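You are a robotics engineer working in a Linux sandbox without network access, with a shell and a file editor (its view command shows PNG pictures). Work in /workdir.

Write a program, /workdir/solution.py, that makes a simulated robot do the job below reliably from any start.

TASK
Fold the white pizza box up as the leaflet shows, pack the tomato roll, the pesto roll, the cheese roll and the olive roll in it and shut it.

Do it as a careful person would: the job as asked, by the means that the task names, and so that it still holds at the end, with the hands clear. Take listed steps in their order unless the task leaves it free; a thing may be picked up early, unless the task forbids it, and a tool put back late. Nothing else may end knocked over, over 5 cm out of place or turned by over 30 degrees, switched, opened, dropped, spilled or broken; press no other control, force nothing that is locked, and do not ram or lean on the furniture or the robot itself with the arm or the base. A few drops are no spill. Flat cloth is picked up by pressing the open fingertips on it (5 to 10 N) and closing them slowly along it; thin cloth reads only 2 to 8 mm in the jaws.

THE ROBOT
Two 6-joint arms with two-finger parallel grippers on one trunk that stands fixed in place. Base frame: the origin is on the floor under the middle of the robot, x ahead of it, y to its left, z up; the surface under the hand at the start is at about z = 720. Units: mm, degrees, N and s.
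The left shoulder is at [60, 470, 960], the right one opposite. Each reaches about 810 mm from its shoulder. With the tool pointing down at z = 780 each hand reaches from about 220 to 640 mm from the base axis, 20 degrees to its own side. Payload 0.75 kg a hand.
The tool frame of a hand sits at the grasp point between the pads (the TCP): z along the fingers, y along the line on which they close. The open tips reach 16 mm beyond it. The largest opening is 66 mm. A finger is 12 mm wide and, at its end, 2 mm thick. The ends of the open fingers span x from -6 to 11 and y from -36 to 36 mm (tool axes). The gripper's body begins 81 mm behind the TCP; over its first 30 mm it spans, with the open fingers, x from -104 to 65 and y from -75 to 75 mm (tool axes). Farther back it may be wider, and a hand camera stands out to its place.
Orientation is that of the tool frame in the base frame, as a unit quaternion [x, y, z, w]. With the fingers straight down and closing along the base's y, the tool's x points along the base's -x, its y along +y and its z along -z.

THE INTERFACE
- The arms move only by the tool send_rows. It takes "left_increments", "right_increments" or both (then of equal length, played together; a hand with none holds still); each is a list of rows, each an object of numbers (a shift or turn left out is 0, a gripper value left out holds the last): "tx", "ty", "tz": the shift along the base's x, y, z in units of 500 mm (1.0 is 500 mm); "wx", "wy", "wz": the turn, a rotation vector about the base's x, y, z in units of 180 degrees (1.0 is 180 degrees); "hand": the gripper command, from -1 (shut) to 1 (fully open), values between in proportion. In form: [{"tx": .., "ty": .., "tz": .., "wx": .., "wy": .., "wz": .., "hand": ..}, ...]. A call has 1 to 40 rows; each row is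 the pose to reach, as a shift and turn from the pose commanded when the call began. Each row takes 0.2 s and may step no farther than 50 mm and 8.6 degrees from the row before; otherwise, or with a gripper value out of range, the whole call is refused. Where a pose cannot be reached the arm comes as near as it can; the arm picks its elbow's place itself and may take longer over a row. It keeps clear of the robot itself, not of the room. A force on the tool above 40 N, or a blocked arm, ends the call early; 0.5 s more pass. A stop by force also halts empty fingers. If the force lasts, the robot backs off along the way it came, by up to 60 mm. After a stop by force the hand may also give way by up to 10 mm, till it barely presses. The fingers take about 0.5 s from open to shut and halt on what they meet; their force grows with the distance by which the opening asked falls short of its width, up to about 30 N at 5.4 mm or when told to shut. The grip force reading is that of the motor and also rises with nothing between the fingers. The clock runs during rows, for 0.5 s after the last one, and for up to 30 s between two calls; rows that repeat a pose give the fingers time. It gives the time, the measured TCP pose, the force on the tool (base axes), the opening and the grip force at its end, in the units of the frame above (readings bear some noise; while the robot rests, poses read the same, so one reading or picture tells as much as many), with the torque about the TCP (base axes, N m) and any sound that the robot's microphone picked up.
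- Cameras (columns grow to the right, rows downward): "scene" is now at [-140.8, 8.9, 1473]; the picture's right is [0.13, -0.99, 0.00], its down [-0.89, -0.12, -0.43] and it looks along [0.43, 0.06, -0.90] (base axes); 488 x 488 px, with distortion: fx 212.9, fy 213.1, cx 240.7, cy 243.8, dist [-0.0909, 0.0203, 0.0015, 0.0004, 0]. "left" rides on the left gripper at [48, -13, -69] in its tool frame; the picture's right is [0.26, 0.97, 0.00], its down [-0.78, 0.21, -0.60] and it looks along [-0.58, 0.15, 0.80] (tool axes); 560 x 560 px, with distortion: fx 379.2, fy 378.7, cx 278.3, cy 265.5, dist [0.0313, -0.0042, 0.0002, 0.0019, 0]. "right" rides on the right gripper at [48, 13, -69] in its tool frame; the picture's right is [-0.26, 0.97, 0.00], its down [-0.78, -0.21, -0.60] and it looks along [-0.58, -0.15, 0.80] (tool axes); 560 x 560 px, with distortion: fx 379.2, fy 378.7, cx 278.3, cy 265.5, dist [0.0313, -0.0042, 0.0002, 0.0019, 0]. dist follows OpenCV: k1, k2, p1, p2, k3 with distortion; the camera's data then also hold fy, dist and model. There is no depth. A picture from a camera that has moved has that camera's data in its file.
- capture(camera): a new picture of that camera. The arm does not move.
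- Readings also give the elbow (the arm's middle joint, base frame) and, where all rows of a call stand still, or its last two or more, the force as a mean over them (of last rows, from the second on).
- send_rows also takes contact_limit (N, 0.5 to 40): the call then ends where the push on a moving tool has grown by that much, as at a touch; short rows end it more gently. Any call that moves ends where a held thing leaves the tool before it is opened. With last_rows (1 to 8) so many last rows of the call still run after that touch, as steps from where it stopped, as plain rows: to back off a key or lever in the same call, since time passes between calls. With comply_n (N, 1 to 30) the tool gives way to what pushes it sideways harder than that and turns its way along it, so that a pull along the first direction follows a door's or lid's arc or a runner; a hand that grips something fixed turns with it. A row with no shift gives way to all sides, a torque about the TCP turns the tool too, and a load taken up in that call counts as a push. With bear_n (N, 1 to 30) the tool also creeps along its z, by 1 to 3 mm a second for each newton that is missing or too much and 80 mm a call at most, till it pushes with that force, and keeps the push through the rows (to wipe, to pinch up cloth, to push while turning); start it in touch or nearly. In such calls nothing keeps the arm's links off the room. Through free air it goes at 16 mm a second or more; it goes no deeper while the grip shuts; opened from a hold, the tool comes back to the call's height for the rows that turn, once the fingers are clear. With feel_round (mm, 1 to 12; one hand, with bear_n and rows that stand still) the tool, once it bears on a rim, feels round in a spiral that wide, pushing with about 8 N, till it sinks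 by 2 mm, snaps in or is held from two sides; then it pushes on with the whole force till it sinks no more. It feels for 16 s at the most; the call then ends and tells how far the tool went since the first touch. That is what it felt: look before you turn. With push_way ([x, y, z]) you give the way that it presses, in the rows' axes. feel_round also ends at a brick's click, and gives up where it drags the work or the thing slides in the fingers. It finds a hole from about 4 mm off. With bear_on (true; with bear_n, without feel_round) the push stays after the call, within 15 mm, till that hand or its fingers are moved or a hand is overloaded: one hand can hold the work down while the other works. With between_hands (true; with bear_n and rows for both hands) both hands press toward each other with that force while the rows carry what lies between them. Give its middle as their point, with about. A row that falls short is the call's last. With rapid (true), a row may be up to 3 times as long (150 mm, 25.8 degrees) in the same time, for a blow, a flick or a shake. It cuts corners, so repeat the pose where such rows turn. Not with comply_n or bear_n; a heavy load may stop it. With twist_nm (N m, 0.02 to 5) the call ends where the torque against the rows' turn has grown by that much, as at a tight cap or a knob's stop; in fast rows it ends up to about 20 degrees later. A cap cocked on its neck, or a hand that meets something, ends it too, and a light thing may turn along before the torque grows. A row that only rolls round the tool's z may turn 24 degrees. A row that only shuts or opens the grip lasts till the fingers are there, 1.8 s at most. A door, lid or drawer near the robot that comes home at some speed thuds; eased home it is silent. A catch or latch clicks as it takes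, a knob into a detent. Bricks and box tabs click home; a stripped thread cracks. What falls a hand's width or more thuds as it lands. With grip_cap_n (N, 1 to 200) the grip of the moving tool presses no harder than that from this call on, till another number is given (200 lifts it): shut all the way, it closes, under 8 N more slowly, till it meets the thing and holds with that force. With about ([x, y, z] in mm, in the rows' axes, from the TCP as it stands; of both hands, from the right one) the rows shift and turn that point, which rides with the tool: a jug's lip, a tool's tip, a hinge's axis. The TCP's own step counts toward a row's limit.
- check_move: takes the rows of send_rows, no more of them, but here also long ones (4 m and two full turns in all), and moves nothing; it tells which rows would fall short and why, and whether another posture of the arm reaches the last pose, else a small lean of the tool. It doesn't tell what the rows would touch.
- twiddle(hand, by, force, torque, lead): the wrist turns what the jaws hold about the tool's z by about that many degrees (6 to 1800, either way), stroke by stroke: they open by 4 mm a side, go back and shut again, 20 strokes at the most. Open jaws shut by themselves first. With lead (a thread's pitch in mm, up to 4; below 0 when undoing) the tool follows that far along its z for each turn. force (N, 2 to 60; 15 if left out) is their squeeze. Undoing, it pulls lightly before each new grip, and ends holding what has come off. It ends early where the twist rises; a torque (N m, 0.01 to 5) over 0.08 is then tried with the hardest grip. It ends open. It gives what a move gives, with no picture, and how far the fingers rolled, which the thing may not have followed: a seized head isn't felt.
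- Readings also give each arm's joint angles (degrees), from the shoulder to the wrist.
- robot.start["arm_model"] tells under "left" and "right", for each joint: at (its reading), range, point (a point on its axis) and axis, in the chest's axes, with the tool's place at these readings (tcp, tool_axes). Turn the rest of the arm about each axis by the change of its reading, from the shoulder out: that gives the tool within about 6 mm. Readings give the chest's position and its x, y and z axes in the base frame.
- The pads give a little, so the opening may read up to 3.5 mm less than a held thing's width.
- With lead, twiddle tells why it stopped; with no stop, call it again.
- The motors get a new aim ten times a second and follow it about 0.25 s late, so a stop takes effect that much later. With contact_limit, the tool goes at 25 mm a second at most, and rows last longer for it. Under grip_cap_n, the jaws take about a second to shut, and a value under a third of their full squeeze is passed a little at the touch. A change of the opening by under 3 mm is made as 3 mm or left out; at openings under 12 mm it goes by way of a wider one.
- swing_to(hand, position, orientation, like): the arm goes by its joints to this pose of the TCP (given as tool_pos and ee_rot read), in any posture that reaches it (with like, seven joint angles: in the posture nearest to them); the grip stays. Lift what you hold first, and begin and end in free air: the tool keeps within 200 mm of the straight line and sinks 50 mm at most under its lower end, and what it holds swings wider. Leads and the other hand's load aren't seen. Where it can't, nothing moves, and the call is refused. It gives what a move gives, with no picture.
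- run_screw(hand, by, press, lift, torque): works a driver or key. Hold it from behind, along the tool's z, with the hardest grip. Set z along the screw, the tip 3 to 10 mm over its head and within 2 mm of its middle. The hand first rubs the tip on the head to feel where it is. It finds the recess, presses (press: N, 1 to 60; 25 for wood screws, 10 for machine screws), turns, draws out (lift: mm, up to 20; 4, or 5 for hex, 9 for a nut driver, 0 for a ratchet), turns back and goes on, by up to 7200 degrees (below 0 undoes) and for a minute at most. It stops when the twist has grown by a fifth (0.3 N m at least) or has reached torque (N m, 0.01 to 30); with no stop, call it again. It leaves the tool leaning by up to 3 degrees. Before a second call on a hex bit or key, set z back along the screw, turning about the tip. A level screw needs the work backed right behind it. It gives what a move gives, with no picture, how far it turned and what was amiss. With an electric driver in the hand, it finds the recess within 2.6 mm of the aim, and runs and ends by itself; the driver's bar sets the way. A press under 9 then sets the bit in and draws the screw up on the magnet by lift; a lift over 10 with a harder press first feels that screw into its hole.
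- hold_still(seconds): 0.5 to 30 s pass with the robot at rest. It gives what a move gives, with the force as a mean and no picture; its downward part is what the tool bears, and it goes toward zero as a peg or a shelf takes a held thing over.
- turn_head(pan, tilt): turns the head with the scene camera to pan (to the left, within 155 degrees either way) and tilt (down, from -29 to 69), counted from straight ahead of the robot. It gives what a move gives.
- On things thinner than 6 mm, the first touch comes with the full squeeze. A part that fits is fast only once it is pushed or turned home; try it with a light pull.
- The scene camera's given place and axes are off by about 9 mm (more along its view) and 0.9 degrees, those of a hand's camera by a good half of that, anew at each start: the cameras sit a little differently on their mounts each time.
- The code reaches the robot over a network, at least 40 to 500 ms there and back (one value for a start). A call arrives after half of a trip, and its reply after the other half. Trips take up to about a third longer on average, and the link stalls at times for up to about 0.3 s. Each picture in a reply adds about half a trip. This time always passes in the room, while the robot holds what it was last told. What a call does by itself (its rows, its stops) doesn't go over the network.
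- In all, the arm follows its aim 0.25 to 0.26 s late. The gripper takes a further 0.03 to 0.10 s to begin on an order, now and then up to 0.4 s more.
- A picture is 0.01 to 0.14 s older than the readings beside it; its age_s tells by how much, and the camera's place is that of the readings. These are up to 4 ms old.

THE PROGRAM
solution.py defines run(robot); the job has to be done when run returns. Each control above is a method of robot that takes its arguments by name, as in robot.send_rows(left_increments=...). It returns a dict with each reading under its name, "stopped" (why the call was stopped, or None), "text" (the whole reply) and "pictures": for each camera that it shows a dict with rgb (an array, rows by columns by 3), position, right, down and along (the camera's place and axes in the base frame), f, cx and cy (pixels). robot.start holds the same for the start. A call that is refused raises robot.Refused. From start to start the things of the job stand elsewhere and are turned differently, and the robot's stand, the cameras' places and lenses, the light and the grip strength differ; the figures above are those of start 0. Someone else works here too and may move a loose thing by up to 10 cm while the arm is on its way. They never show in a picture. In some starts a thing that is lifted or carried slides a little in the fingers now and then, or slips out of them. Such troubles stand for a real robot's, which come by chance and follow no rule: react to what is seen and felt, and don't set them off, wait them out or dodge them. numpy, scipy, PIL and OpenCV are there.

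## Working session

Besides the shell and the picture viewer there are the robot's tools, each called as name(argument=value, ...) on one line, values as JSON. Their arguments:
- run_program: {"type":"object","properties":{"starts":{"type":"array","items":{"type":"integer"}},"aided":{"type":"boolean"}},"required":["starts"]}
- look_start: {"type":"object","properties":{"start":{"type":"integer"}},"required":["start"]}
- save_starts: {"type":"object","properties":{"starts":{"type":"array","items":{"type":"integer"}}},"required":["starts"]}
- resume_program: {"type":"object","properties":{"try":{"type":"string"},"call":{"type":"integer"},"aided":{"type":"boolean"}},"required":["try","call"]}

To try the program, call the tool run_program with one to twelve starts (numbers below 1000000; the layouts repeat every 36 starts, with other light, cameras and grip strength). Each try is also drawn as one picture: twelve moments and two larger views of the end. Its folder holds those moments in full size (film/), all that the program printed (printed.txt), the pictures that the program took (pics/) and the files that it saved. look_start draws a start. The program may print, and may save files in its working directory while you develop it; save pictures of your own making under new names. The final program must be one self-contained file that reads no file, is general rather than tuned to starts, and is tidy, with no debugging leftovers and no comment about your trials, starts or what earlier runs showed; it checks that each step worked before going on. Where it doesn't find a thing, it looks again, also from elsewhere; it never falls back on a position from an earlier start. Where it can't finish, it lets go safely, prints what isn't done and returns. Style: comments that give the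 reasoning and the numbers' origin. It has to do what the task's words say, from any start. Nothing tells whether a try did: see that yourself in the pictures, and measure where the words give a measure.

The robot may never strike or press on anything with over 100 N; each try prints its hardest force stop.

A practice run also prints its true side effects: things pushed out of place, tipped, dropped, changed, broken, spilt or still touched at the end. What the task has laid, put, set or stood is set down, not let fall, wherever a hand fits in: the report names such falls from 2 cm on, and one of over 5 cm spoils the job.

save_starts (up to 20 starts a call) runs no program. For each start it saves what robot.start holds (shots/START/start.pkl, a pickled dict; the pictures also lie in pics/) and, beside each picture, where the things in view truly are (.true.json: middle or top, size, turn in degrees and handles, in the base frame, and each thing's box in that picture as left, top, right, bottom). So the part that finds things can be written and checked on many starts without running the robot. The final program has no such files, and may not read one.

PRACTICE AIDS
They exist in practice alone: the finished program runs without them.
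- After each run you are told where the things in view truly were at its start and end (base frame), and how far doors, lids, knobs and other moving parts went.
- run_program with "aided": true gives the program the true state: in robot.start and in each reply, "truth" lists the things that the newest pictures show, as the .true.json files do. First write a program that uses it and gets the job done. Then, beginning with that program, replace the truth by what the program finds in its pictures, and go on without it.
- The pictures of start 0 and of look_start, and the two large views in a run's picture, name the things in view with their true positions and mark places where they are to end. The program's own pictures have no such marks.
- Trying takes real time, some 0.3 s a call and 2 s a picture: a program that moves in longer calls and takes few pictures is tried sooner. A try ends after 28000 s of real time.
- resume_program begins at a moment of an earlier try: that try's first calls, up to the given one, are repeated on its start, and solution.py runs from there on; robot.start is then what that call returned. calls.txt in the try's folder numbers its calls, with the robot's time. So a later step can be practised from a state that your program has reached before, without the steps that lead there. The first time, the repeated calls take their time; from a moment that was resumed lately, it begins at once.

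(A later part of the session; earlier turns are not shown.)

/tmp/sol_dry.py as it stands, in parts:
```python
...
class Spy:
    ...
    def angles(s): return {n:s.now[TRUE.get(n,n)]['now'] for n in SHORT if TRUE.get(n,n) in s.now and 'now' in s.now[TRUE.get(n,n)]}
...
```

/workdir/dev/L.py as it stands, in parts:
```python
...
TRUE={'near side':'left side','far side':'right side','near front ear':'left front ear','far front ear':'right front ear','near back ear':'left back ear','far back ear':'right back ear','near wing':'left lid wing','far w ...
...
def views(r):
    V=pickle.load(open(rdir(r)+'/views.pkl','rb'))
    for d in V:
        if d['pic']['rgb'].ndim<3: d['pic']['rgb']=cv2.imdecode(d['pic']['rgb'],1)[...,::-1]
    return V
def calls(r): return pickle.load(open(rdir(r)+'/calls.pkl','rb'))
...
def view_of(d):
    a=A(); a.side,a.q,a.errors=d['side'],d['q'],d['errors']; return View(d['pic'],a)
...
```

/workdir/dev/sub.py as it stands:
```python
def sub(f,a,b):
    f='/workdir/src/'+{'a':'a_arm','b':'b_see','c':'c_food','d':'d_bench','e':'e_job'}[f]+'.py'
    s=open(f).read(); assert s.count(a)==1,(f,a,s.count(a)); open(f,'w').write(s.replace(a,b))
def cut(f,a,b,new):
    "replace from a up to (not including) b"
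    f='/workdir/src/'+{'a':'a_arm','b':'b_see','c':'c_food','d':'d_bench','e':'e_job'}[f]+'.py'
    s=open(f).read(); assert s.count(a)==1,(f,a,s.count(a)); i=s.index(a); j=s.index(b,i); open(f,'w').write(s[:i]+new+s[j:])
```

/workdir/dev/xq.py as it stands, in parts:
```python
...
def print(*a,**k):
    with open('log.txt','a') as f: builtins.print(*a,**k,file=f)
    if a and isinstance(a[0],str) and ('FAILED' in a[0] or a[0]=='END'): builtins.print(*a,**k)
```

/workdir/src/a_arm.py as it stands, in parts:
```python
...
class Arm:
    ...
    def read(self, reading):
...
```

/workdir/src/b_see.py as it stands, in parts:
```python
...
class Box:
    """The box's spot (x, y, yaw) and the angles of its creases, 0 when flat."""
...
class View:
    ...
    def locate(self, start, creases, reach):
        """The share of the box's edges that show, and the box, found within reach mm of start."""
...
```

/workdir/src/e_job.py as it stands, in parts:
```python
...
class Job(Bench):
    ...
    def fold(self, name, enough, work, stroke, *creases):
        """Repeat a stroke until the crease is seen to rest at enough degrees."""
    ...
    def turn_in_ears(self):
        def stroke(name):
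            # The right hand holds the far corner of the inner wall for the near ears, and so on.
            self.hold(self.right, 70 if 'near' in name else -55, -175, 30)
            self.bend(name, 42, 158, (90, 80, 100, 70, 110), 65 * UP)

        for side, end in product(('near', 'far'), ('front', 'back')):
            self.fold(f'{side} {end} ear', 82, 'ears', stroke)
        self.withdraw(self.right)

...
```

View /workdir/v/a.png

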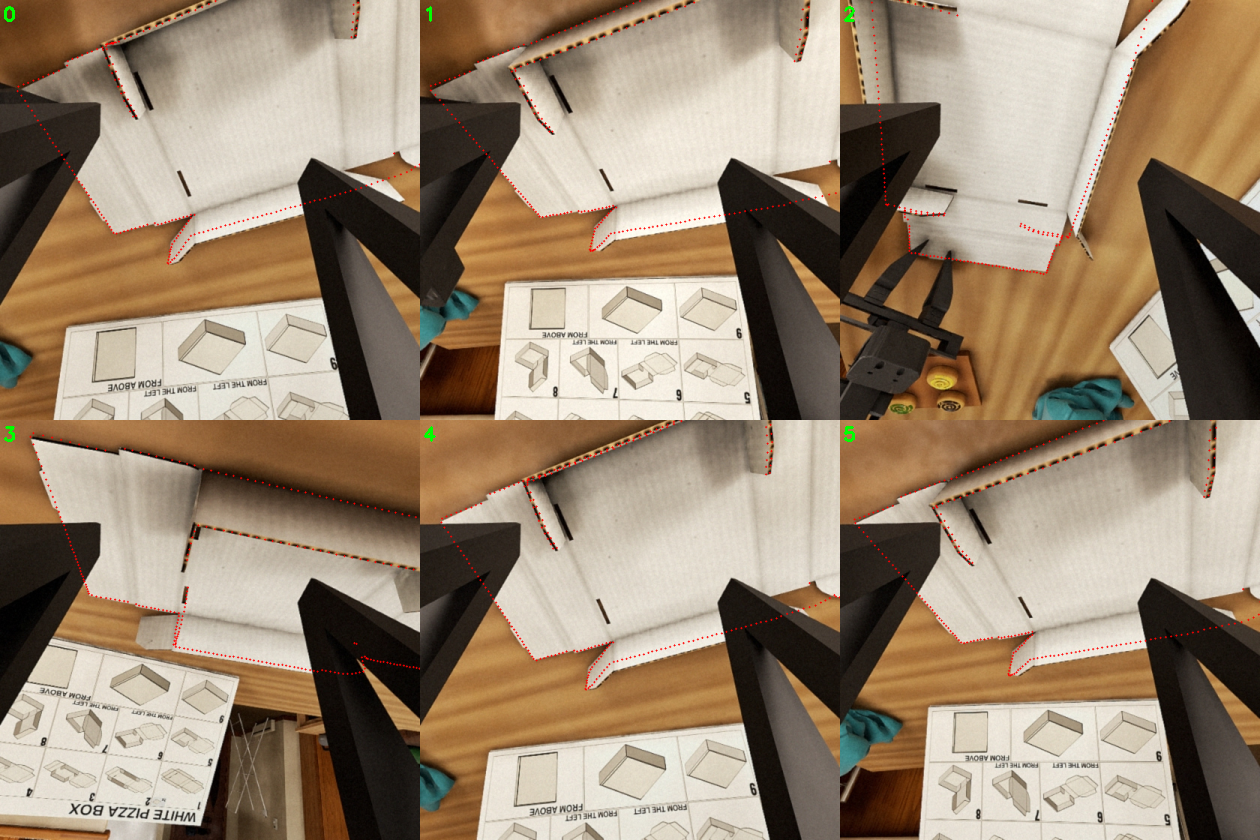

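```bash
cd /workdir; cat > /tmp/a.py <<'E'
exec(open('/workdir/dev/L.py').read())
for r in ('117:147','117:152'):
  V=views(r)
  for k,d in enumerate(V):
    if d['angles']['far side']==86 and d['angles']['near side']<5:
        v=view_of(d); b=Box(d['spot'],d['angles'])
        cr=('far side','far front ear','far back ear')
        s,bb=v.locate(b,cr,20)
        print(r,k,d['n'],d['why'],round(s,2),[round(bb.angles[c]) for c in cr])
        s,bb=v.locate(bb,cr,20)
        print('   again',round(s,2),[round(bb.angles[c]) for c in cr])
E
python3 /tmp/a.py
```

```text
117:147 28 131 ['fold', 'g', 'look', 'view_from'] 0.86 [95, -35, -25]
   again 0.86 [95, -35, -25]
117:152 34 158 ['fold', 'g', 'look', 'view_from'] 0.88 [94, -33, -21]
   again 0.88 [94, -33, -21]
```

```bash
cd /workdir; cat dev/tr6.py; cat dev/sweeptab.py; cut -c1-400 runs/117_start147/log.txt | head -20
```

```text
exec(open('/workdir/dev/L.py').read())
run,a,b=sys.argv[1],int(sys.argv[2]),int(sys.argv[3])
CK={int(f.split('_')[-1][:-4]):f for f in glob.glob(rdir(run)+'/ck_*.pkl')}
def ck(n): return pickle.load(open(CK[max([k for k in CK if k<=n] or [min(CK)])],'rb'))
S={v:k for k,v in TRUE.items()}
for n,k,f,stack,r,T in calls(run):
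    if a<=n<=b and k!='capture':
        o=[]; c=ck(n); spot=c['box'][0]
        for side in ('left','right'):
            arm=Arm.__new__(Arm); arm.side=side; arm.errors=c[side]['errors']; arm.read(r); o+=[((arm.tip()-place(spot,[0,0,0]))@rz(spot[2])).round(),(np.array(r[side+'_contact_force'])@rz(spot[2])).round(),f'g{arm.gap:.0f}']
        print(n,[x for x in stack if x not in('send','play','go')][-1],*o,T.get('',[0,'??',0])[1][:2],T.get('',[0,0,0])[2],*[''.join(w[0] for w in S.get(k,k).split()).upper()+f'{t[0]:.0f}' for k,t in T.items() if t[0] is not None and k in sys.argv[4:]],'CLICK'*r['text'].count('click'))
exec(open('/workdir/dev/L.py').read())
for d in sorted(glob.glob(f'/workdir/runs/{sys.argv[1]}_*')):
    C=pickle.load(open(d+'/calls.pkl','rb')); CK={int(f.split('_')[-1][:-4]):f for f in glob.glob(d+'/ck_*.pkl')}
    for k in ('right side','left side')[:int(sys.argv[2])]:
        I=[c for c in C if 'sweep' in c[3] and (c[5].get(k,[0])[0] or 0)>125]
        if not I: continue
        ck=pickle.load(open(CK[max(n for n in CK if n<I[0][0])],'rb')); o=[]
        for c in [I[i] for i in (0,1,2,3,5,-1) if i<len(I)]:
            arm=Arm.__new__(Arm); arm.side='left'; arm.errors=ck['left']['errors']; arm.read(c[4])
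            o.append(f"{c[5][k][0]:.0f}/{arm.tip()[2]-720:.0f}/F{np.linalg.norm(c[4]['left_contact_force']):.0f}")
        print(d[-3:],k[0],*o)
 survey_box survey_board 20cal [-0.  -0.2  0.1  2.   1.8  0. ] [346.1 194.3 -27.4]; 35cal [ 1.   0.2  0.3 -2.5  1.1  0.6] [349.1 198.1 -27. ]; edge 226.0;
== get_ready ck37 t68 
 39board [ 322. -279.  -78.] [330.0, -276.0];
== make_room ck40 t74 
 42lookl [-7 -2  0]; drag_box(F19) 53lookl [-7 -2  1]; nip(F34 max5) 69lookl [-7 -3  0] FS3/3; drag_box(F20) 80lookl [-7 -2  1]; nip(F35 max35) 96lookl [-7 -3  0] FS14/15; drag_box(F22) 107lookl [-7 -2  0]; sweep(F28 max159) 131lookl [-6 -2  0] FS94/94 FFE0/-35 FBE3/-35; carry_by_side(F26) 144lookl [-8 -1  0];  ! 157 ['fold', 'nip'] stopped in row 2 (left hand): the force on the tool passed i []
 nip(F39 max35) 160lookl [-8 -2  1] NS13/14; carry_by_side(F26) 170lookl [-7 -1  0]; sweep(F24 max147) 193lookl [-10   0   1] NS89/88 NFE-11/-11 NBE-14/-12;
== raise_sides ck195 t370 
 carry_by_side(F23) 205lookl [-5 -2  0]; survey_box 221lookr [-7 -2  0]; bend(F25 max155) 237lookl [-9 -1  0] NFE86/87; bend(F24 max158) 249lookl [-6 -1  0] NBE89/88; bend(F21 max-35) survey_box survey_box
FAILED 284 GiveUp('the far front ear is not to be seen') ['turn_in_ears:1487', 'fold:1324', 'g:1918', 'look:1082'] [416.0, 257.0] y-1 FS82 FBE-35 NS88 NBE88
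```

```bash
cd /workdir; cat > /tmp/a.py <<'E'
exec(open('/workdir/dev/L.py').read())
import time
for r in ['118:147']+['117:'+d.split('start')[-1] for d in sorted(glob.glob('/workdir/runs/117_*'))]:
  V=views(r); o=[]
  C={c[0]:c[5] for c in calls(r)}
  for k,d in enumerate(V):
    e=[n for n,a in d['angles'].items() if n.endswith('ear') and a==88]
    if e and 'look' in d['why'] and d['side']=='left':
        v=view_of(d); b=Box(d['spot'],d['angles'])
        cr=(e[0],e[0].split()[0]+' side')
        s,bb=v.locate(b,cr,20)
        T=C.get(d['n']) or {}
        o.append(f"{s:.2f} "+','.join(f"{bb.angles[c]:.0f}/{(T.get(TRUE[c],[0])[0] or 0):.0f}" for c in cr))
  print(r,' | '.join(o))
E
python3 /tmp/a.py
```

```text
118:147 0.88 -37/-38,81/82 | 0.90 -37/-38,82/82 | 0.00 86/-38,81/82 | 0.00 93/-35,84/82 | 0.88 -34/-35,82/82 | 0.90 -35/0,82/82
117:146 0.93 87/88,88/88 | 0.89 89/88,89/89 | 0.94 87/88,88/88 | 0.88 89/88,90/89
117:147 0.63 86/87,89/88 | 0.83 90/88,84/88 | 0.89 -35/-35,81/82 | 0.00 97/-35,95/82 | 0.00 92/-35,81/82 | 0.00 93/-35,85/82 | 0.89 -34/-35,82/82 | 0.89 -35/0,82/82
117:150 0.91 86/88,90/88 | 0.93 90/88,85/88 | 0.94 87/88,89/89 | 0.95 89/88,89/89
117:152 0.60 88/88,88/88 | 0.79 89/88,88/88 | 0.82 -32/-33,83/83 | 0.85 -33/-33,83/83 | 0.00 -21/-33,88/83 | 0.00 92/-33,87/83 | 0.76 -32/-33,83/83 | 0.86 -33/0,83/83
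117:157 0.78 87/87,88/88 | 0.80 88/87,88/88 | 0.96 86/86,92/92 | 0.98 89/88,92/92
117:160 0.95 87/88,88/88 | 0.90 89/88,88/88 | 0.94 87/87,88/88 | 0.89 89/88,90/89
117:162 0.95 87/87,87/87 | 0.85 89/88,88/88 | 0.95 88/88,86/86 | 0.97 89/88,88/88
117:163 0.78 87/88,91/90 | 0.88 90/88,91/90 | 1.00 87/87,91/90 | 0.80 90/89,95/92
117:165 0.91 87/88,88/88 | 0.96 89/88,88/88 | 0.94 87/88,88/88 | 0.95 89/88,90/89
117:166 0.70 88/88,87/88 | 0.93 89/88,87/87 | 0.98 88/88,90/91 | 0.96 89/88,91/91
```

```bash
cd /workdir; python3 - <<'E'
exec(open('/workdir/dev/sub.py').read())
sub('e',"self.fold(f'{side} {end} ear', 82, 'ears', stroke)","self.fold(f'{side} {end} ear', 82, 'ears', stroke, side + ' side')")
E
cat src/a_arm.py
```

```text
"""Fold the pizza box as its leaflet shows, pack the four rolls and shut the lid.

The flat blank is the yardstick: its outline calibrates both arms and their cameras. From then
on a hinged model of the box is fitted to the hand cameras' pictures before and after each fold.
The left hand does most of the folding while the right one holds the card, which slides at less
than a newton. Units are mm, degrees, N and s. A pose is (position, 3x3 axes) in the base frame.
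"""
import re
from contextlib import suppress
from functools import cache
from itertools import islice, product

import cv2
import numpy as np
from scipy.ndimage import map_coordinates
from scipy.optimize import least_squares
from scipy.spatial.transform import Rotation


class GiveUp(Exception):
    """A step cannot be done."""


class Astray(Exception):
    """A thing is not where it was last seen, so the move has to be planned anew."""


# ---------------------------------------------------------------------------------- geometry

TABLE = 720.0
UP = np.array([0, 0, 1.0])
DOWN = np.diag([-1.0, 1.0, -1.0])  # the tool's axes with the fingers down, closing along y
NO_PUSH = np.zeros(3)


def ray(angle):
    return np.array([np.cos(np.radians(angle)), np.sin(np.radians(angle))])


def rx(angle):
    c, s = ray(angle)
    return np.array([[1, 0, 0], [0, c, -s], [0, s, c]])


def ry(angle):
    c, s = ray(angle)
    return np.array([[c, 0, s], [0, 1, 0], [-s, 0, c]])


def rz(angle):
    c, s = ray(angle)
    return np.array([[c, -s, 0], [s, c, 0], [0, 0, 1]])


def turn(vector):
    return Rotation.from_rotvec(np.asarray(vector, float), degrees=True).as_matrix()


def rotvec(axes):
    return Rotation.from_matrix(axes).as_rotvec(degrees=True)


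def bearing(vector):
    return np.degrees(np.arctan2(vector[1], vector[0]))


def place(spot, points):
    """Points of a thing that lies on the table at spot = (x, y, yaw), in the base frame."""
    return np.asarray(points, float) @ rz(spot[2]).T + [spot[0], spot[1], TABLE]


def moved(pose, shift):
    return pose[0] + shift, pose[1]


def line(start, end, mm, degrees):
    """Poses on the straight way after start, at most so far apart."""
    shift, spin = end[0] - start[0], rotvec(end[1] @ start[1].T)
    n = int(max(np.linalg.norm(shift) / mm, np.linalg.norm(spin) / degrees) + 0.999) or 1
    return [(start[0] + shift * i / n, turn(spin * i / n) @ start[1]) for i in range(1, n + 1)]


def span(first, last, step):
    """Evenly spaced values after first, up to last."""
    return np.linspace(first, last, int(abs(last - first) / step) + 2)[1:]


# -------------------------------------------------------------------------------- kinematics

# From robot.start["arm_model"]: link lengths, and the upper arm's built-in kink. The right
# arm's turning joints count the other way round than the left one's.
SHOULDER = {'left': np.array([60, 470, 960.0]), 'right': np.array([60, -470, 960.0])}
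SENSE = {'left': -1, 'right': 1}
UPPER_ARM, KINK, FOREARM, HAND = 305.94, 11.31, 300.0, 200.0
TIP = np.array([4.3, 0, 16.0])  # between the fingers' ends, in the tool's axes
WIDE = 66.0  # the largest opening
# A few degrees inside the joints' ranges, and short of a stretched elbow.
RANGES = np.array([[-180, -180, 32, -168, -100, -168], [180, 66, 180, 168, 121, 168]])

# Balls (x, y, z, radius in the tool's axes) round the gripper's body, camera and fingers.
BALLS = np.array([(0, 55, -96, 25), (0, -55, -96, 25), (0, 20, -96, 30), (0, -20, -96, 30),
                  (-80, 0, -100, 28), (-45, 0, -115, 28), (45, 0, -80, 25), (4, 30, 0, 10),
                  (4, -30, 0, 10), (4, 38, -35, 20), (4, -38, -35, 20), (4, 42, -65, 25),
                  (4, -42, -65, 25), (0, 0, -140, 40), (0, 0, -200, 38)], float)
# Corners of the open fingers, which thicken toward the hand, and of the body behind them.
OPEN_HAND = np.array([[4.3 + x * (6 + 0.07 * d), y * (33 + 0.26 * d * outer), 16 - d]
                      for d, x, y, outer in product(range(0, 80, 8), (1, -1), (1, -1), (0, 1))]
                     + [[x, y, -81] for x, y in product((-30, 30), range(-75, 76, 25))] + [[-104, 0, -81], [65, 0, -60]])
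PLATFORM_X, PLATFORM_Z = 185, 833  # the front upper edge of the plate that the arms stand on


def links(side, q):
    """The tool's pose, and each joint's axis and a point on it."""
    sense, shoulder = SENSE[side], SHOULDER[side]
    waist = rz(sense * q[0])
    elbow = shoulder + waist @ ry(q[1] + KINK) @ [0, 0, UPPER_ARM]
    forearm = waist @ ry(q[1] + q[2])
    wrist = elbow + forearm[:, 2] * FOREARM
    rolled = forearm @ rz(sense * q[3])
    tool = rolled @ ry(q[4]) @ rz(sense * q[5])
    axes = np.array([sense * UP, waist[:, 1], waist[:, 1], sense * forearm[:, 2], rolled[:, 1],
                     sense * tool[:, 2]])
    points = np.array([shoulder, shoulder, elbow, wrist, wrist, wrist])
    return wrist + tool[:, 2] * HAND, tool, axes, points


def forward(side, q):
    return links(side, q)[:2]


def inverse(side, pose, near=None):
    """Joint angles for a pose, with the wrist nearest to near; None if it is too far away."""
    sense, wrist = SENSE[side], pose[0] - pose[1][:, 2] * HAND - SHOULDER[side]
    cosine = (wrist @ wrist - UPPER_ARM ** 2 - FOREARM ** 2) / (2 * UPPER_ARM * FOREARM)
    if abs(cosine) > 1:
        return None
    waist, bend = bearing(wrist), np.degrees(np.arccos(cosine))
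    tilt = bearing([wrist[2], np.hypot(*wrist[:2])]) - bearing([UPPER_ARM, 0] + FOREARM * ray(bend))
    m = (rz(waist) @ ry(tilt + bend)).T @ pose[1]
    pitch = np.degrees(np.arccos(np.clip(m[2, 2], -1, 1)))
    ways = np.array([[sense * waist, tilt - KINK, bend + KINK, sense * bearing(k * m[:2, 2]),
                      k * pitch, sense * bearing([-k * m[2, 0], k * m[2, 1]])] for k in (1, -1)])
    if near is None:
        return ways[0]
    ways[:, 3::2] = near[3::2] + (ways[:, 3::2] - near[3::2] + 180) % 360 - 180
    return ways[abs(ways - near).sum(1).argmin()]


def jacobian(side, q):
    """Metres and radians of the tool for a radian of each joint."""
    position, _, axes, points = links(side, q)
    return np.vstack([np.cross(axes, position - points).T / 1000, axes.T])


def gravity(side, q):
    """The links' weight as a torque at each joint, in N m."""
    _, tool, axes, points = links(side, q)
    shoulder, elbow, wrist = points[1:4]
    # Kilograms, centre, and how many joints carry it; the masses are fitted to the arm's sag.
    masses = [(0.95, shoulder + 0.68 * (elbow - shoulder), 2),
              (0.4, elbow + 0.35 * (wrist - elbow), 3), (0.35, elbow + 0.8 * (wrist - elbow), 4),
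              (0.1, wrist + tool @ [0, 0, 45], 5), (0.65, wrist + tool @ [-8, 0, 115], 6)]
    torque = np.zeros(6)
    for mass, centre, n in masses:
        arm = (centre - points[:n]) / 1000
        torque[:n] += 9.81 * mass * (arm[:, 0] * axes[:n, 1] - arm[:, 1] * axes[:n, 0])
    return torque


def balls(side, q):
    """Centres and radii of the balls round the hand and the forearm."""
    position, tool, _, points = links(side, q)
    forearm = points[3] + np.outer([0.2, 0.4, 0.6, 0.8, 1], points[2] - points[3])
    return np.vstack([position + BALLS[:, :3] @ tool.T, forearm]), np.r_[BALLS[:, 3], [35] * 5]


def at(point, axes, opening=0.0):
    """The pose that puts the fingers' ends on a point.

    With an opening it is the end of the finger on the tool's +y side; below 0, the other one.
    """
    return np.asarray(point, float) - axes @ (TIP + [0, opening / 2, 0]), axes


def leaning(point, heading, lean):
    """The pose in which both fingers, 12 mm wide, stand on a level face and point outward by lean."""
    return at(point + 6 * ray(lean)[1] * UP, rz(heading) @ ry(-lean) @ DOWN)


# -------------------------------------------------------------------------------------- arms

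# How each joint falls short of its command, fitted to commands and readings: degrees per N m
# of the links' weight, degrees lost to friction (fixed, and per N m), and degrees per N m that
# the command has to lie beyond a contact to press on it.
SAG = np.array([0, 0.187, 0.131, 0.93, 0.69, 0])
FRICTION = np.array([0.2, 0.56, 0.42, 0.12, 0.2, 0.15])
LOAD_FRICTION = np.array([0, 0.08, 0.026, 0, 0, 0])
GIVE = np.array([0.3, 0.22, 0.25, 1.5, 1.5, 1.5])
HALT_DOUBT = np.diag([6, 6, 6, 0.8, 0.8, 0.8]) ** 2  # what friction hides of the commanded pose


class Arm:
    """One soft arm: where it truly is, and what to command so that it gets somewhere."""

    def __init__(self, side, reading):
        self.side, self.other = side, None
        self.errors = np.zeros(12)  # joint offsets; shift and turn of the camera on its mount
        self.friction = np.ones(6)  # this arm's friction, as a share of the usual
        self.doubt = np.eye(12) * 0.25 ** 2  # covariance of the commanded pose and the friction
        self.opening, self.push = WIDE, NO_PUSH
        self.read(reading)
        self.halt()
        centre, axes = camera_of(reading['pictures'][side])
        position, tool = forward(side, self.q)
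        self.mount = tool.T @ (centre - position), tool.T @ axes  # of its camera

    def read(self, reading):
        side = self.side
        q = np.delete(reading[side + '_joint angles'], 2)
        # The position is read more finely than the angles, so it polishes the first three.
        j = np.radians(1000) * jacobian(side, q)[:3, :3]
        miss = reading[side + '_tool_pos'] - forward(side, q)[0]
        q[:3] += np.linalg.solve(j.T @ j + np.eye(3), j.T @ miss)
        self.q, self.gap = q, reading[side + '_opening']

    def joints(self):
        return self.q + self.errors[:6]

    def pose(self):
        return forward(self.side, self.joints())

    def heading(self, point):
        return bearing(point - SHOULDER[self.side])

    def tip(self, sense=0):
        """The end of the finger on the tool's +y (1) or -y (-1) side, or the point between."""
        position, axes = self.pose()
        return position + axes @ (TIP + [0, sense * self.gap / 2, 0])

    def at_work(self):
        return self.tip()[2] < TABLE + 65  # the box's walls are 53 mm high

    def above(self, pose, height):
        """A higher pose, from which shoulder and elbow both turn downward to reach this one.

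        Friction then holds both back the same way, and the fingers land where they should.
        """
        q = inverse(self.side, pose)
        if q is None:
            return pose
        _, _, axes, points = links(self.side, q)
        way = np.cross(axes[1], 2 * points[3] - points[1] - points[2])
        return moved(pose, way * height / way[2])

    def halt(self):
        """After a stop the robot counts its rows from where the arm is."""
        self.commanded = forward(self.side, self.q - SAG * gravity(self.side, self.q))
        self.aim, self.goal, self.lead = self.q.copy(), self.pose(), np.zeros(6)
        self.doubt[:6] = self.doubt[:, :6] = 0
        self.doubt[:6, :6] = HALT_DOUBT

    def command(self, pose, push):
        """The pose to ask for, so that the tool comes to this one and presses with push."""
        q = inverse(self.side, pose, self.aim + self.errors[:6])
        if q is None:
            raise GiveUp(f'the {self.side} hand cannot reach {pose[0].round()}')
        q = q - self.errors[:6]
        load = gravity(self.side, q)
        # Friction holds each joint back against the way that it last went.
        self.lead = np.clip(self.lead + (q - self.aim) / 0.06, -1, 1)
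        self.aim = q
        if push[2] < -5:
            self.lead[1] = 1
        rub = self.lead * self.friction * (FRICTION + LOAD_FRICTION * abs(load))
        press = GIVE * (jacobian(self.side, q)[:3].T @ push)
        return forward(self.side, q - SAG * load + rub + press)

    def learn(self, before):
        """A Kalman step on the commanded pose and the friction, after a move through free air."""
        load, asked = gravity(self.side, self.q), inverse(self.side, self.commanded, self.q)
        sliding = (abs(self.lead) > 0.99) & ((self.q - before) * self.lead > 0.7)
        if asked is None or abs(self.q[4]) < 12 or not sliding.any():
            return
        j = jacobian(self.side, self.q)
        j = np.vstack([np.radians(1000) * j[:3], self.commanded[1].T @ j[3:]])
        rub = self.lead * (FRICTION + LOAD_FRICTION * abs(load))
        h = np.c_[np.linalg.inv(j), -np.diag(rub)][sliding]
        miss = (self.q - asked - SAG * load + rub * self.friction)[sliding]
        noise = np.array([0.2, 0.2, 0.2, 0.5, 0.35, 0.5])[sliding]
        spread = h @ self.doubt @ h.T + np.diag(noise ** 2)
        if miss @ np.linalg.solve(spread, miss) > 40:
            # It has met something, or was stopped unannounced between calls; the next move tells.
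            self.doubt[:6, :6] += HALT_DOUBT
            return
        gain = self.doubt @ h.T @ np.linalg.inv(spread)
        step = gain @ miss
        self.doubt += np.diag(np.repeat([0.15, 0.02, 0.005, 0.005], 3) ** 2) - gain @ h @ self.doubt
        self.commanded = self.commanded[0] + step[:3], self.commanded[1] @ turn(step[3:6])
        self.friction = self.friction + step[6:]

    def apart(self, q):
        """The distance that the arm would keep from the other one, as the robot reckons it."""
        mine, radii = balls(self.side, q - self.errors[:6])
        theirs, their_radii = balls(self.other.side, self.other.q)
        return (np.linalg.norm(mine[:, None] - theirs, axis=2) - radii[:, None] - their_radii).min()

    def room(self, q):
        """The same, or that from the platform if it is less."""
        centres, radii = balls(self.side, q)
        plate = np.hypot(*np.maximum(centres[:, ::2] - [PLATFORM_X, PLATFORM_Z], 0).T) - radii - 16
        return min(self.apart(q), plate.min())

    def strain(self, poses, margin=0):
        """How awkward a run of poses is; infinite if out of reach, or within margin of the other arm."""
        q, worst = None, 0
        for pose in poses:
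            q = inverse(self.side, pose, q)
            if q is None or (q != np.clip(q, *RANGES)).any():
                return np.inf
            room, rolls = self.room(q), abs(q[3::2])
            if room < 0 or room < margin and self.apart(q) < margin:
                return np.inf
            worst = max(worst, 2 * max(0, 25 - room) + max(0, 50 - q[2]) + max(0, 30 - abs(q[4]))
                        + np.maximum(rolls - 90, 0).sum() / 5)
        return worst

    def choose(self, options, poses_of, cost=lambda option: 0):
        """The way of doing a move that is least awkward and costs least."""
        options = list(options)
        marks = [self.strain(poses_of(option)) + cost(option) for option in options]
        if min(marks) == np.inf:
            raise GiveUp(f'the {self.side} hand cannot reach {poses_of(options[0])[0][0].round()}')
        return options[int(np.argmin(marks))]


class Rig:
    """Both arms. A waypoint is (pose, opening, push)."""

    def __init__(self, robot):
        self.robot, self.clicks = robot, 0
        self.left, self.right = self.arms = Arm('left', robot.start), Arm('right', robot.start)
        self.left.other, self.right.other = self.right, self.left

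    def take_in(self, reply):
        for arm in self.arms:
            arm.read(reply)
        self.clicks += sum(heard.count('click') for heard in re.findall('heard:.*', reply['text']))

    def send(self, paths, **options):
        """Play {arm: waypoints}; gives the reply and, if cut short, the waypoint it was at."""
        orders = {arm: [(arm.command(pose, push), opening) for pose, opening, push in path]
                  for arm, path in paths.items()}
        last = {arm: arm.commanded for arm in paths}
        rows, waypoint_of_row = {arm: [] for arm in paths}, []
        for i in range(len(next(iter(paths.values())))):
            # A row may step 50 mm and 8.6 degrees.
            n = max(len(line(last[arm], orders[arm][i][0], 48, 8.3)) for arm in paths)
            waypoint_of_row += [i] * n
            for arm in paths:
                (position, axes), opening = orders[arm][i]
                shift, spin = position - last[arm][0], rotvec(axes @ last[arm][1].T)
                rows[arm] += [(last[arm][0] + shift * k / n, turn(spin * k / n) @ last[arm][1], opening)
                              for k in range(1, n + 1)]
                last[arm] = position, axes
        done = 0
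        while done < len(waypoint_of_row):
            steps = {arm: np.array([[*(position - arm.commanded[0]) / 500,
                                     *rotvec(axes @ arm.commanded[1].T) / 180, 2 * opening / WIDE - 1]
                                    for position, axes, opening in rows[arm][done:done + 40]])
                     for arm in paths}
            # A call ends before its turn comes near half a circle, where the rotation vector jumps.
            n = min(np.r_[np.linalg.norm(s[:, 3:6], axis=1) > 0.94, True].argmax() for s in steps.values())
            keys = ('tx', 'ty', 'tz', 'wx', 'wy', 'wz', 'hand')
            reply = self.robot.send_rows(**options, **{
                arm.side + '_increments': [dict(zip(keys, row)) for row in steps[arm][:n].tolist()]
                for arm in paths})
            for arm in paths:
                arm.commanded = rows[arm][done + n - 1][:2]
            self.take_in(reply)
            if reply['stopped'] or 'approached as far' in reply['text']:
                for arm in self.arms if reply['stopped'] else paths:
                    arm.halt()
                row = re.search(r'row (\d+)', reply['stopped'] or '')
                return reply, waypoint_of_row[done + min(n, int(row[1]) if row else n) - 1]
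            done += n
        return reply, None

    def play(self, paths, free=False, carrying=False, **options):
        """Follow {arm: waypoints}; free says that the way leads through free air."""
        n = max(map(len, paths.values()))
        paths = {arm: path + path[-1:] * (n - len(path)) for arm, path in paths.items()}
        before = {arm: arm.q.copy() for arm in paths}
        # A stop also takes the push off the other hand, which then has to press again.
        holding = {arm: (arm.goal, arm.opening, arm.push) for arm in self.arms
                   if arm not in paths and arm.push.any()}
        for _ in range(12):
            for arm, path in paths.items():
                arm.goal, arm.opening, arm.push = path[-1]
            reply, reached = self.send(paths, **options)
            if reached is None:
                break
            free = False
            if carrying or 'held thing left' not in (reply['stopped'] or ''):
                for arm in paths:
                    arm.push = NO_PUSH
                if holding:
                    self.play({arm: [waypoint] * 2 for arm, waypoint in holding.items()})
                break
            # Card that gives way between the fingers counts as lost too; the fold goes on.
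            paths = {arm: path[reached:] for arm, path in paths.items()}
            n = len(next(iter(paths.values())))
            paths.update({arm: [waypoint] * n for arm, waypoint in holding.items()})
        if free:
            for arm in paths:
                arm.learn(before[arm])
        return reply

    def go(self, arm, *poses, opening=None, push=NO_PUSH, mm=15, degrees=7, rest=0, **options):
        """Straight lines through the poses, in rows of so many mm, then rest rows at the end."""
        opening, path = arm.opening if opening is None else opening, []
        for start, end in zip((arm.goal,) + poses, poses):
            path += [(pose, opening, np.array(push, float)) for pose in line(start, end, mm, degrees)]
        return self.play({arm: path + path[-1:] * rest}, **options)

    def trace(self, arm, waypoints, mm=6, degrees=5):
        """Straight lines through the waypoints, with the opening changing evenly on the way."""
        path, start, gap = [], arm.goal, arm.opening
        for end, opening, push in waypoints:
            poses = line(start, end, mm, degrees)
            gaps = np.linspace(gap, opening, len(poses) + 1)[1:]
            path += [(pose, g, push) for pose, g in zip(poses, gaps)]
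            start, gap = end, opening
        return self.play({arm: path})

    def grip(self, arm, opening, cap=200, rest=2, **options):
        return self.go(arm, arm.goal, opening=opening, rest=rest, grip_cap_n=cap, **options)

    def wait(self, seconds):
        self.take_in(self.robot.hold_still(seconds=seconds))

    def route(self, arm, pose, obstacles):
        """Joint angles along the lowest way to a pose that keeps clear of the obstacles' points."""
        def clearance(q):
            centres, radii = balls(arm.side, q)
            apart = np.linalg.norm(centres[:, None] - obstacles, axis=2).min(1)
            things = (np.minimum(apart, centres[:, 2] - TABLE) - radii).min()
            return min(things, arm.room(q), arm.apart(q) - 20)  # the robot keeps 30 mm between its arms

        first, final = arm.aim + arm.errors[:6], inverse(arm.side, pose)
        if final is None:
            raise GiveUp(f'the {arm.side} hand cannot reach {pose[0].round()}')
        wanted, best = min(20, clearance(first), clearance(final)) - 3, (-np.inf, None)
        for up_first, up_last in ((0, 0), (0, 80), (80, 0), (80, 80), (0, 160), (160, 0), (160, 160)):
            stops = [first, inverse(arm.side, moved(arm.goal, up_first * UP), first),
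                     inverse(arm.side, moved(pose, up_last * UP), final), final]
            if any(q is None for q in stops):
                continue
            stops[1:3] = np.clip(stops[1:3], *RANGES)
            way = np.vstack([np.linspace(a, b, int(abs(b - a).max() / 1.5) + 2)[1:]
                             for a, b in zip(stops, stops[1:])])
            best = max(best, (min(map(clearance, way[::2])), way), key=lambda b: b[0])
            if best[0] >= wanted:
                break
        if best[1] is None:
            raise GiveUp(f'the {arm.side} arm is stretched too far')
        return best[1]

    def travel(self, arm, pose, obstacles, opening):
        path, last = [], arm.goal
        for q in self.route(arm, pose, obstacles):
            if len(line(last, forward(arm.side, q), 28, 6)) > 1:
                last = forward(arm.side, q)
                path.append((last, opening, NO_PUSH))
        return self.play({arm: path + [(pose, opening, NO_PUSH)] * 2}, free=True, grip_cap_n=200)
```

```bash
cd /workdir; cat src/c_food.py; cat src/*.py | awk 'length>110' | wc -l;  cat src/*.py | awk 'length>120'; cat dev/rig.py dev/xq.py
```

```text
# ----------------------------------------------------------------------- the board and rolls

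BOARD_HALF, BOARD_HEIGHT = (95.0, 100.0), 12.0
ROLL_RADIUS, ROLL_HEIGHT = 26.5, 20.0
ROLLS = ('tomato', 'pesto', 'cheese', 'olive')


def board_edges(spot):
    """Points along the board's rim, with the ways outward and along."""
    rim = np.array([(np.array([[half, t, BOARD_HEIGHT], [1, 0, 0], [0, 1, 0]]) @ rz(90 * k).T).ravel()
                    for k, half in enumerate(2 * BOARD_HALF) for t in range(-88, 89, 8)])
    return place(spot, rim[:, :3]), rim[:, 3:6] @ rz(spot[2]).T, rim[:, 6:] @ rz(spot[2]).T


def find_board(view, near, reach):
    """How clearly the board shows, and its spot; it is so square that its yaw may be 90 degrees off."""
    # It is redder than the table. Whatever is less red than most of the picture counts as table.
    spot, table = np.array([*near[:2], 0.0]), np.median(view.reddish[view.open])
    image = 1.4 * np.clip(view.reddish, table, 2.2)
    score, spot = view.search(image, board_edges(spot), spot, reach, range(-90, 90, 5), 6)
    # Its grain and the shadows are as strong as its rim, but soft.
    image = 6 * np.clip(view.reddish, table - 0.2, 2.2)
    image -= cv2.GaussianBlur(image, (0, 0), 4)
    turns = np.add.outer((0, 90), np.linspace(-3, 3, 5)).ravel()
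    return score, view.search(image, board_edges(spot), spot, 70, turns, 2.5)[1]


def find_rolls(view, middle, reach, least=0.31):
    """The rolls whose tops are level with middle: (filling, the middle of the top).

    A spiral scores 0.4 to 0.7, less if it is partly hidden. Corners score up to 0.27, and
    round things such as folds of cloth up to 0.36.
    """
    grid, rgb = view.from_above(middle, reach, 1.0)
    # On a spiral all edges face its middle. Doubled angles make dark and light edges alike.
    smooth = cv2.GaussianBlur(np.log(rgb + 20), (0, 0), 0.8)
    slope = np.gradient(smooth, axis=0) + 1j * np.gradient(smooth, axis=1)
    facing = (slope ** 2).sum(2) / ((abs(slope) ** 2).sum(2) + 0.04 ** 2)
    x, y = np.mgrid[-27:28, -27:28]
    radius = np.hypot(x, y)
    ring = (radius > 3) & (radius < ROLL_RADIUS)
    kernel = np.exp(2j * np.arctan2(y, x)) * ring / ring.sum()
    score = sum(cv2.filter2D(part(facing), -1, part(kernel), borderType=cv2.BORDER_CONSTANT)
                for part in (np.real, np.imag))
    rolls = []
    while score.max() > least:
        top = grid[np.unravel_index(score.argmax(), score.shape)]
        distance = np.linalg.norm(grid - top, axis=2)
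        colours = rgb[distance < 19] + 1
        if np.percentile(colours[:, 0] / colours[:, 2], 80) > 1.1:  # dough has more red than blue
            rolls.append((filling(colours), top))
        score[distance < 45] = 0
    return sorted(rolls, key=lambda roll: ROLLS.index(roll[0]))


def filling(colours):
    """Which roll has these colours on its top: green, black, red or only yellow with the dough."""
    red, green, _ = colours.T
    if np.percentile(green / red, 85) > 1.08:
        return 'pesto'
    if np.percentile(red, 15) < 0.55 * np.percentile(red, 90):
        return 'olive'
    return 'tomato' if np.percentile(green / red, 15) < 0.55 else 'cheese'
18
                     + [[x, y, -81] for x, y in product((-30, 30), range(-75, 76, 25))] + [[-104, 0, -81], [65, 0, -60]])
        steps += [(face(wall, min(wall, 8), bent + 2, distance) - [0, share * under], np.interp(wall, [10, 50], [40, 55]))
                                                (48, 0.2, 34), (58, 0, 26), (68, 0, 14), (78, 0, 1), (86, 0, 1), (92, 0, 1))


# ===== dev harness
import pickle,os,sys,glob,time,traceback
np.set_printoptions(precision=1,suppress=True,linewidth=200)
DRY=os.getcwd()=='/tmp/dry'
TRUE={'near side':'left side','far side':'right side','near front ear':'left front ear','far front ear':'right front ear','near back ear':'left back ear','far back ear':'right back ear','near wing':'left lid wing','far wing':'right lid wing'}
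SHORT={n:''.join(w[0] for w in n.split()).upper() for n in PANELS if n!='floor'}; SHORT.update({'far wing':'FWG','near wing':'NWG'})
class Spy:
    def __init__(s,robot,n=0):
        s.r=robot; s.start=robot.start; s.Refused=robot.Refused; s.n=n; s.T={}; s.now={}; s.note(robot.start); s.views=[]; s.clock=0; s.calls=[]
    def note(s,r):
        s.last=r; s.clock=r.get('clock',getattr(s,'clock',0))
        if 'truth' in r:
            t=r['truth']; t=t['things'] if isinstance(t,dict) else t
            s.now={x['name'].replace('white pizza box','').strip():x for x in t}; s.T.update(s.now)
    def __getattr__(s,k):
        f=getattr(s.r,k)
        def g(**kw):
            r=f(**kw); s.n+=1; s.note(r)
            s.calls.append((s.n,k,sys._getframe(1).f_code.co_name,[x.name for x in traceback.extract_stack()][-7:-1],{a:b for a,b in r.items() if a not in('pictures','truth')},{a:(t.get('now'),t.get('centre'),t.get('yaw')) for a,t in s.now.items()}))
            snd=[l for l in r['text'].split('\n') if 'heard' in l or 'approached as far' in l]
            if snd or r['stopped']: print('  !',s.n,[x.name for x in traceback.extract_stack() if x.name not in('send','play','go','g','<module>')][-2:],(r['stopped'] or '')[:60],[l[:60] for l in snd])
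            return r
        return g
    def angles(s): return {n:s.now[TRUE.get(n,n)]['now'] for n in SHORT if TRUE.get(n,n) in s.now and 'now' in s.now[TRUE.get(n,n)]}
    def state(s):
        b=s.now.get('')
        return (f"{b['centre'][:2]} y{b['yaw']:.0f} " if b else '')+' '.join(f'{SHORT[n]}{a:.0f}' for n,a in s.angles().items() if abs(a)>.5)
def watch(cls,name,after):
    f=getattr(cls,name)
    def g(self,*a,**k):
        r=f(self,*a,**k); after(self,r,*a); return r
    g.__name__=name; setattr(cls,name,g)
def _shot(job,view,arm):
    s=job.robot; s.views.append(dict(n=s.n,side=arm.side,q=arm.q.copy(),errors=arm.errors.copy(),spot=job.box.spot,angles=job.box.angles,board=job.board,truth=s.now,pic=dict(s.last['pictures'][arm.side],rgb=cv2.imencode('.jpg',np.ascontiguousarray(s.last['pictures'][arm.side]['rgb'][...,::-1]),[cv2.IMWRITE_JPEG_QUALITY,97,cv2.IMWRITE_JPEG_SAMPLING_FACTOR,cv2.IMWRITE_JPEG_SAMPLING_FACTOR_444])[1]),why=[x.name for x in traceback.extract_stack()][-6:-2]))
def _look(job,r,arm,*creases):
    s=job.robot; A=s.angles(); b=s.now.get(''); d=job.box.spot-[*b['centre'][:2],b['yaw']] if b else job.box.spot
    print(f" {s.n}look{arm.side[0]} {d.round().astype(int)}",*[f"{SHORT[n]}{job.box.angles[n]:.0f}/{A.get(n,np.nan):.0f}" for n in creases],end=';')
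    if not DRY: save(job)
def _op(name):
    def f(job,r,*a):
        s=job.robot; F=[np.linalg.norm(c[4][h+'_contact_force']) for c in s.calls[-14:] if name in c[3] and 'left_contact_force' in c[4] for h in ('left','right')]
        m=[c[5].get(TRUE.get(a[0],a[0]),[0])[0] or 0 for c in s.calls[-9:]] if a and isinstance(a[0],str) else []
        print(f' {name}'+(f'(F{max(F):.0f}'+(f' max{max(m):.0f}' if m else '')+')' if F else ''),end='')
    return f
watch(Bench,'shoot',_shot); watch(Bench,'look',_look)
watch(Bench,'calibrate',lambda job,r,arm:print(f' {job.robot.n}cal',arm.errors[:6],job.box.spot,end=';'))
watch(Bench,'find_table_edge',lambda job,r:print(' edge',job.edge,end=';'))
watch(Bench,'look_at_board',lambda job,r:print(f' {job.robot.n}board',job.board.round(),job.robot.now.get('serving board',{}).get('centre','')[:2],end=';'))
for _n in ('nip','sweep','bend','roll_front','seat_front','lift_lid','move_roll','close_lid'): watch(Job,_n,_op(_n))
for _n in ('drag_box','carry_by_side','survey_box','survey_board','drag_board'): watch(Bench,_n,_op(_n))
def save(job):
    s=job.robot; job.robot=None
    state=dict(job.__dict__,arms=None,**{a.side:dict({k:v for k,v in a.__dict__.items() if k!='other'},lens={k:v for k,v in a.lens.__dict__.items() if k in('lens','open')}) for a in job.arms},box=(job.box.spot,job.box.angles))
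    job.robot=s; pickle.dump(state,open(f'ck_{s.n}.pkl','wb'))
def load(robot,run,n):
    job=Job.__new__(Job); st=pickle.load(open(glob.glob(f'/workdir/runs/{run}*')[0]+f'/ck_{n}.pkl','rb')); job.__dict__=st
    for h in ('left','right'): a=Arm.__new__(Arm); a.__dict__=st[h]; setattr(job,h,a)
    for h in ('left','right'):
        a=st[h]; v=View.__new__(View)
        if hasattr(a,'lens'): v.__dict__=a.lens
        else:
            V=[d for d in pickle.load(open(glob.glob(f'/workdir/runs/064_start{run.split("start")[1]}')[0]+'/views.pkl','rb')) if d['side']==h][:7]; v=View(V[0]['pic'],a)
            for d in V: v.open|=View(d['pic'],a).open
            c,ax=camera_of(V[0]['pic']); p,t=forward(h,V[0]['q']); a.mount=t.T@(c-p),t.T@ax
        a.lens=v
    job.arms=job.left,job.right; job.left.other,job.right.other=job.right,job.left; job.box=Box(*st['box']); job.robot=Spy(robot,n); return job
def drive(job,steps):
    s=job.robot
    try:
        for step in steps:
            job.stage=step.__name__; step(); job.done=step.__name__; save(job); print(f'\n== {step.__name__} ck{s.n} t{s.clock:.0f} {s.state() if VERBOSE else ""}')
        for arm in job.arms: job.withdraw(arm)
        print('END',s.state())
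    except Exception as e:
        print('\nFAILED',s.n,repr(e),[f'{x.name}:{x.lineno}' for x in traceback.extract_tb(e.__traceback__)][1:],s.state())
    finally:
        if not DRY: pickle.dump(s.views,open('views.pkl','wb')); pickle.dump(s.calls,open('calls.pkl','wb'))
VERBOSE=False
def run(robot):
    job=load(robot,*RESUME) if RESUME else Job(Spy(robot))
    steps=list(job.steps()); names=[f.__name__ for f in steps]
    first=0 if not RESUME else names.index(job.stage)+(job.stage==job.done) if job.stage in names else 2
    drive(job,steps[first:names.index(LAST)+1 if LAST else None])
import builtins
def print(*a,**k):
    with open('log.txt','a') as f: builtins.print(*a,**k,file=f)
    if a and isinstance(a[0],str) and ('FAILED' in a[0] or a[0]=='END'): builtins.print(*a,**k)
```

```bash
cd /workdir; cp -r src dev/keep/src_118; awk 'length>108 {print FILENAME":"FNR": "$0}' src/*.py; cat dev/sub.py
```

```text
src/a_arm.py:108:                      + [[x, y, -81] for x, y in product((-30, 30), range(-75, 76, 25))] + [[-104, 0, -81], [65, 0, -60]])
src/b_see.py:100:         return np.vstack([frames[name][0] + np.vstack([panel.rim[::every], panel.inside]) @ frames[name][1].T
src/b_see.py:192:         (read, read_axes), (true, axes) = forward(self.side, self.q), forward(self.side, self.q + errors[:6])
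src/b_see.py:280:             falls = [(self.sample(slopes, pixels + k * normals) * normals).sum(1) for k in np.linspace(-3, 3, 5)]
src/b_see.py:302:             return start.but(start.spot + x[:3], angles), (first_camera[0] + x[3:6], turn(x[6:9]) @ first_camera[1])
src/b_see.py:321:         counts = np.array([np.bincount(o, minlength=len(PANELS)) for o in (owner[close], edges[0][in_view])])
src/b_see.py:332:         weight = np.where(box.points(owner, flat)[:, 2] < TABLE + 8, 0.4, 0.2) * self.sample(self.open, pixels)
src/b_see.py:333:         j = weight * [((self.pixels(trial.points(owner, flat)) - pixels) * normals).sum(1) for trial in trials]
src/d_bench.py:185:                     share, box = max((view.locate(guess, creases, reach) for guess in guesses), key=lambda b: b[0])
src/d_bench.py:307:         spin = arm.choose(range(0, 360, 30), lambda k: [arm.above(pose(k), 24), pose(k), moved(pose(k), shift())])
src/d_bench.py:352:         self.go(self.right, self.across((-90.5, 33.5), spin, 0, side_lean, spot=spot), mm=12, degrees=4, rest=1)
src/e_job.py:97:             return self.astride(name, way, np.interp(angle, [90, 160], [-6, -8]), *np.add(point, shift), gap(angle), 1)
src/e_job.py:109:         self.hold(self.right, np.clip(-2 * self.box.spot[2] - 30 * side, -60, 40 - 32 * side), -135, force=16)
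src/e_job.py:143:             return at(origin + grip * axes[:, 0], axes @ rz(aim) @ [[0, 0, -1], [-sense, 0, 0], [0, sense, 0]])
src/e_job.py:217:             return [(self.across(np.add(point, [0, self.level]), spin, lean, side_lean * max(0, 1 - lean / 46), gap),
src/e_job.py:247:                          lambda w: [pose for pose, *_ in waypoints(w, lift + over + tuck)], lambda w: w[1] / 3)
src/e_job.py:271:                 self.go(arm, self.across((-90.5, 8 + self.level), way[0], lean, way[1]), push=-4 * UP, rest=2)
src/e_job.py:332:         steps += [(face(wall, min(wall, 8), bent + 2, distance) - [0, share * under], np.interp(wall, [10, 50], [40, 55]))
src/e_job.py:333:                   for wall, share, distance in ((4, 1, 38), (10, 1, 38), (18, 1, 38), (28, 0.8, 38), (38, 0.5, 38),
src/e_job.py:334:                                                 (48, 0.2, 34), (58, 0, 26), (68, 0, 14), (78, 0, 1), (86, 0, 1), (92, 0, 1))
src/e_job.py:458:             packed.sort(key=lambda roll: -min((np.hypot(*(in_box(roll) - spot)) for spot in set_down), default=0))
src/e_job.py:561:                 if not any(len(find_rolls(view, middle, 130)) > 1 for view in self.views(self.right, middle, 2)):
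src/e_job.py:579:                 self.lock_front, self.raise_back, self.fold_lid_flaps, self.pack, self.shut, self.put_board_back)
def sub(f,a,b):
    f='/workdir/src/'+{'a':'a_arm','b':'b_see','c':'c_food','d':'d_bench','e':'e_job'}[f]+'.py'
    s=open(f).read(); assert s.count(a)==1,(f,a,s.count(a)); open(f,'w').write(s.replace(a,b))
def cut(f,a,b,new):
    "replace from a up to (not including) b"
    f='/workdir/src/'+{'a':'a_arm','b':'b_see','c':'c_food','d':'d_bench','e':'e_job'}[f]+'.py'
    s=open(f).read(); assert s.count(a)==1,(f,a,s.count(a)); i=s.index(a); j=s.index(b,i); open(f,'w').write(s[:i]+new+s[j:])
```

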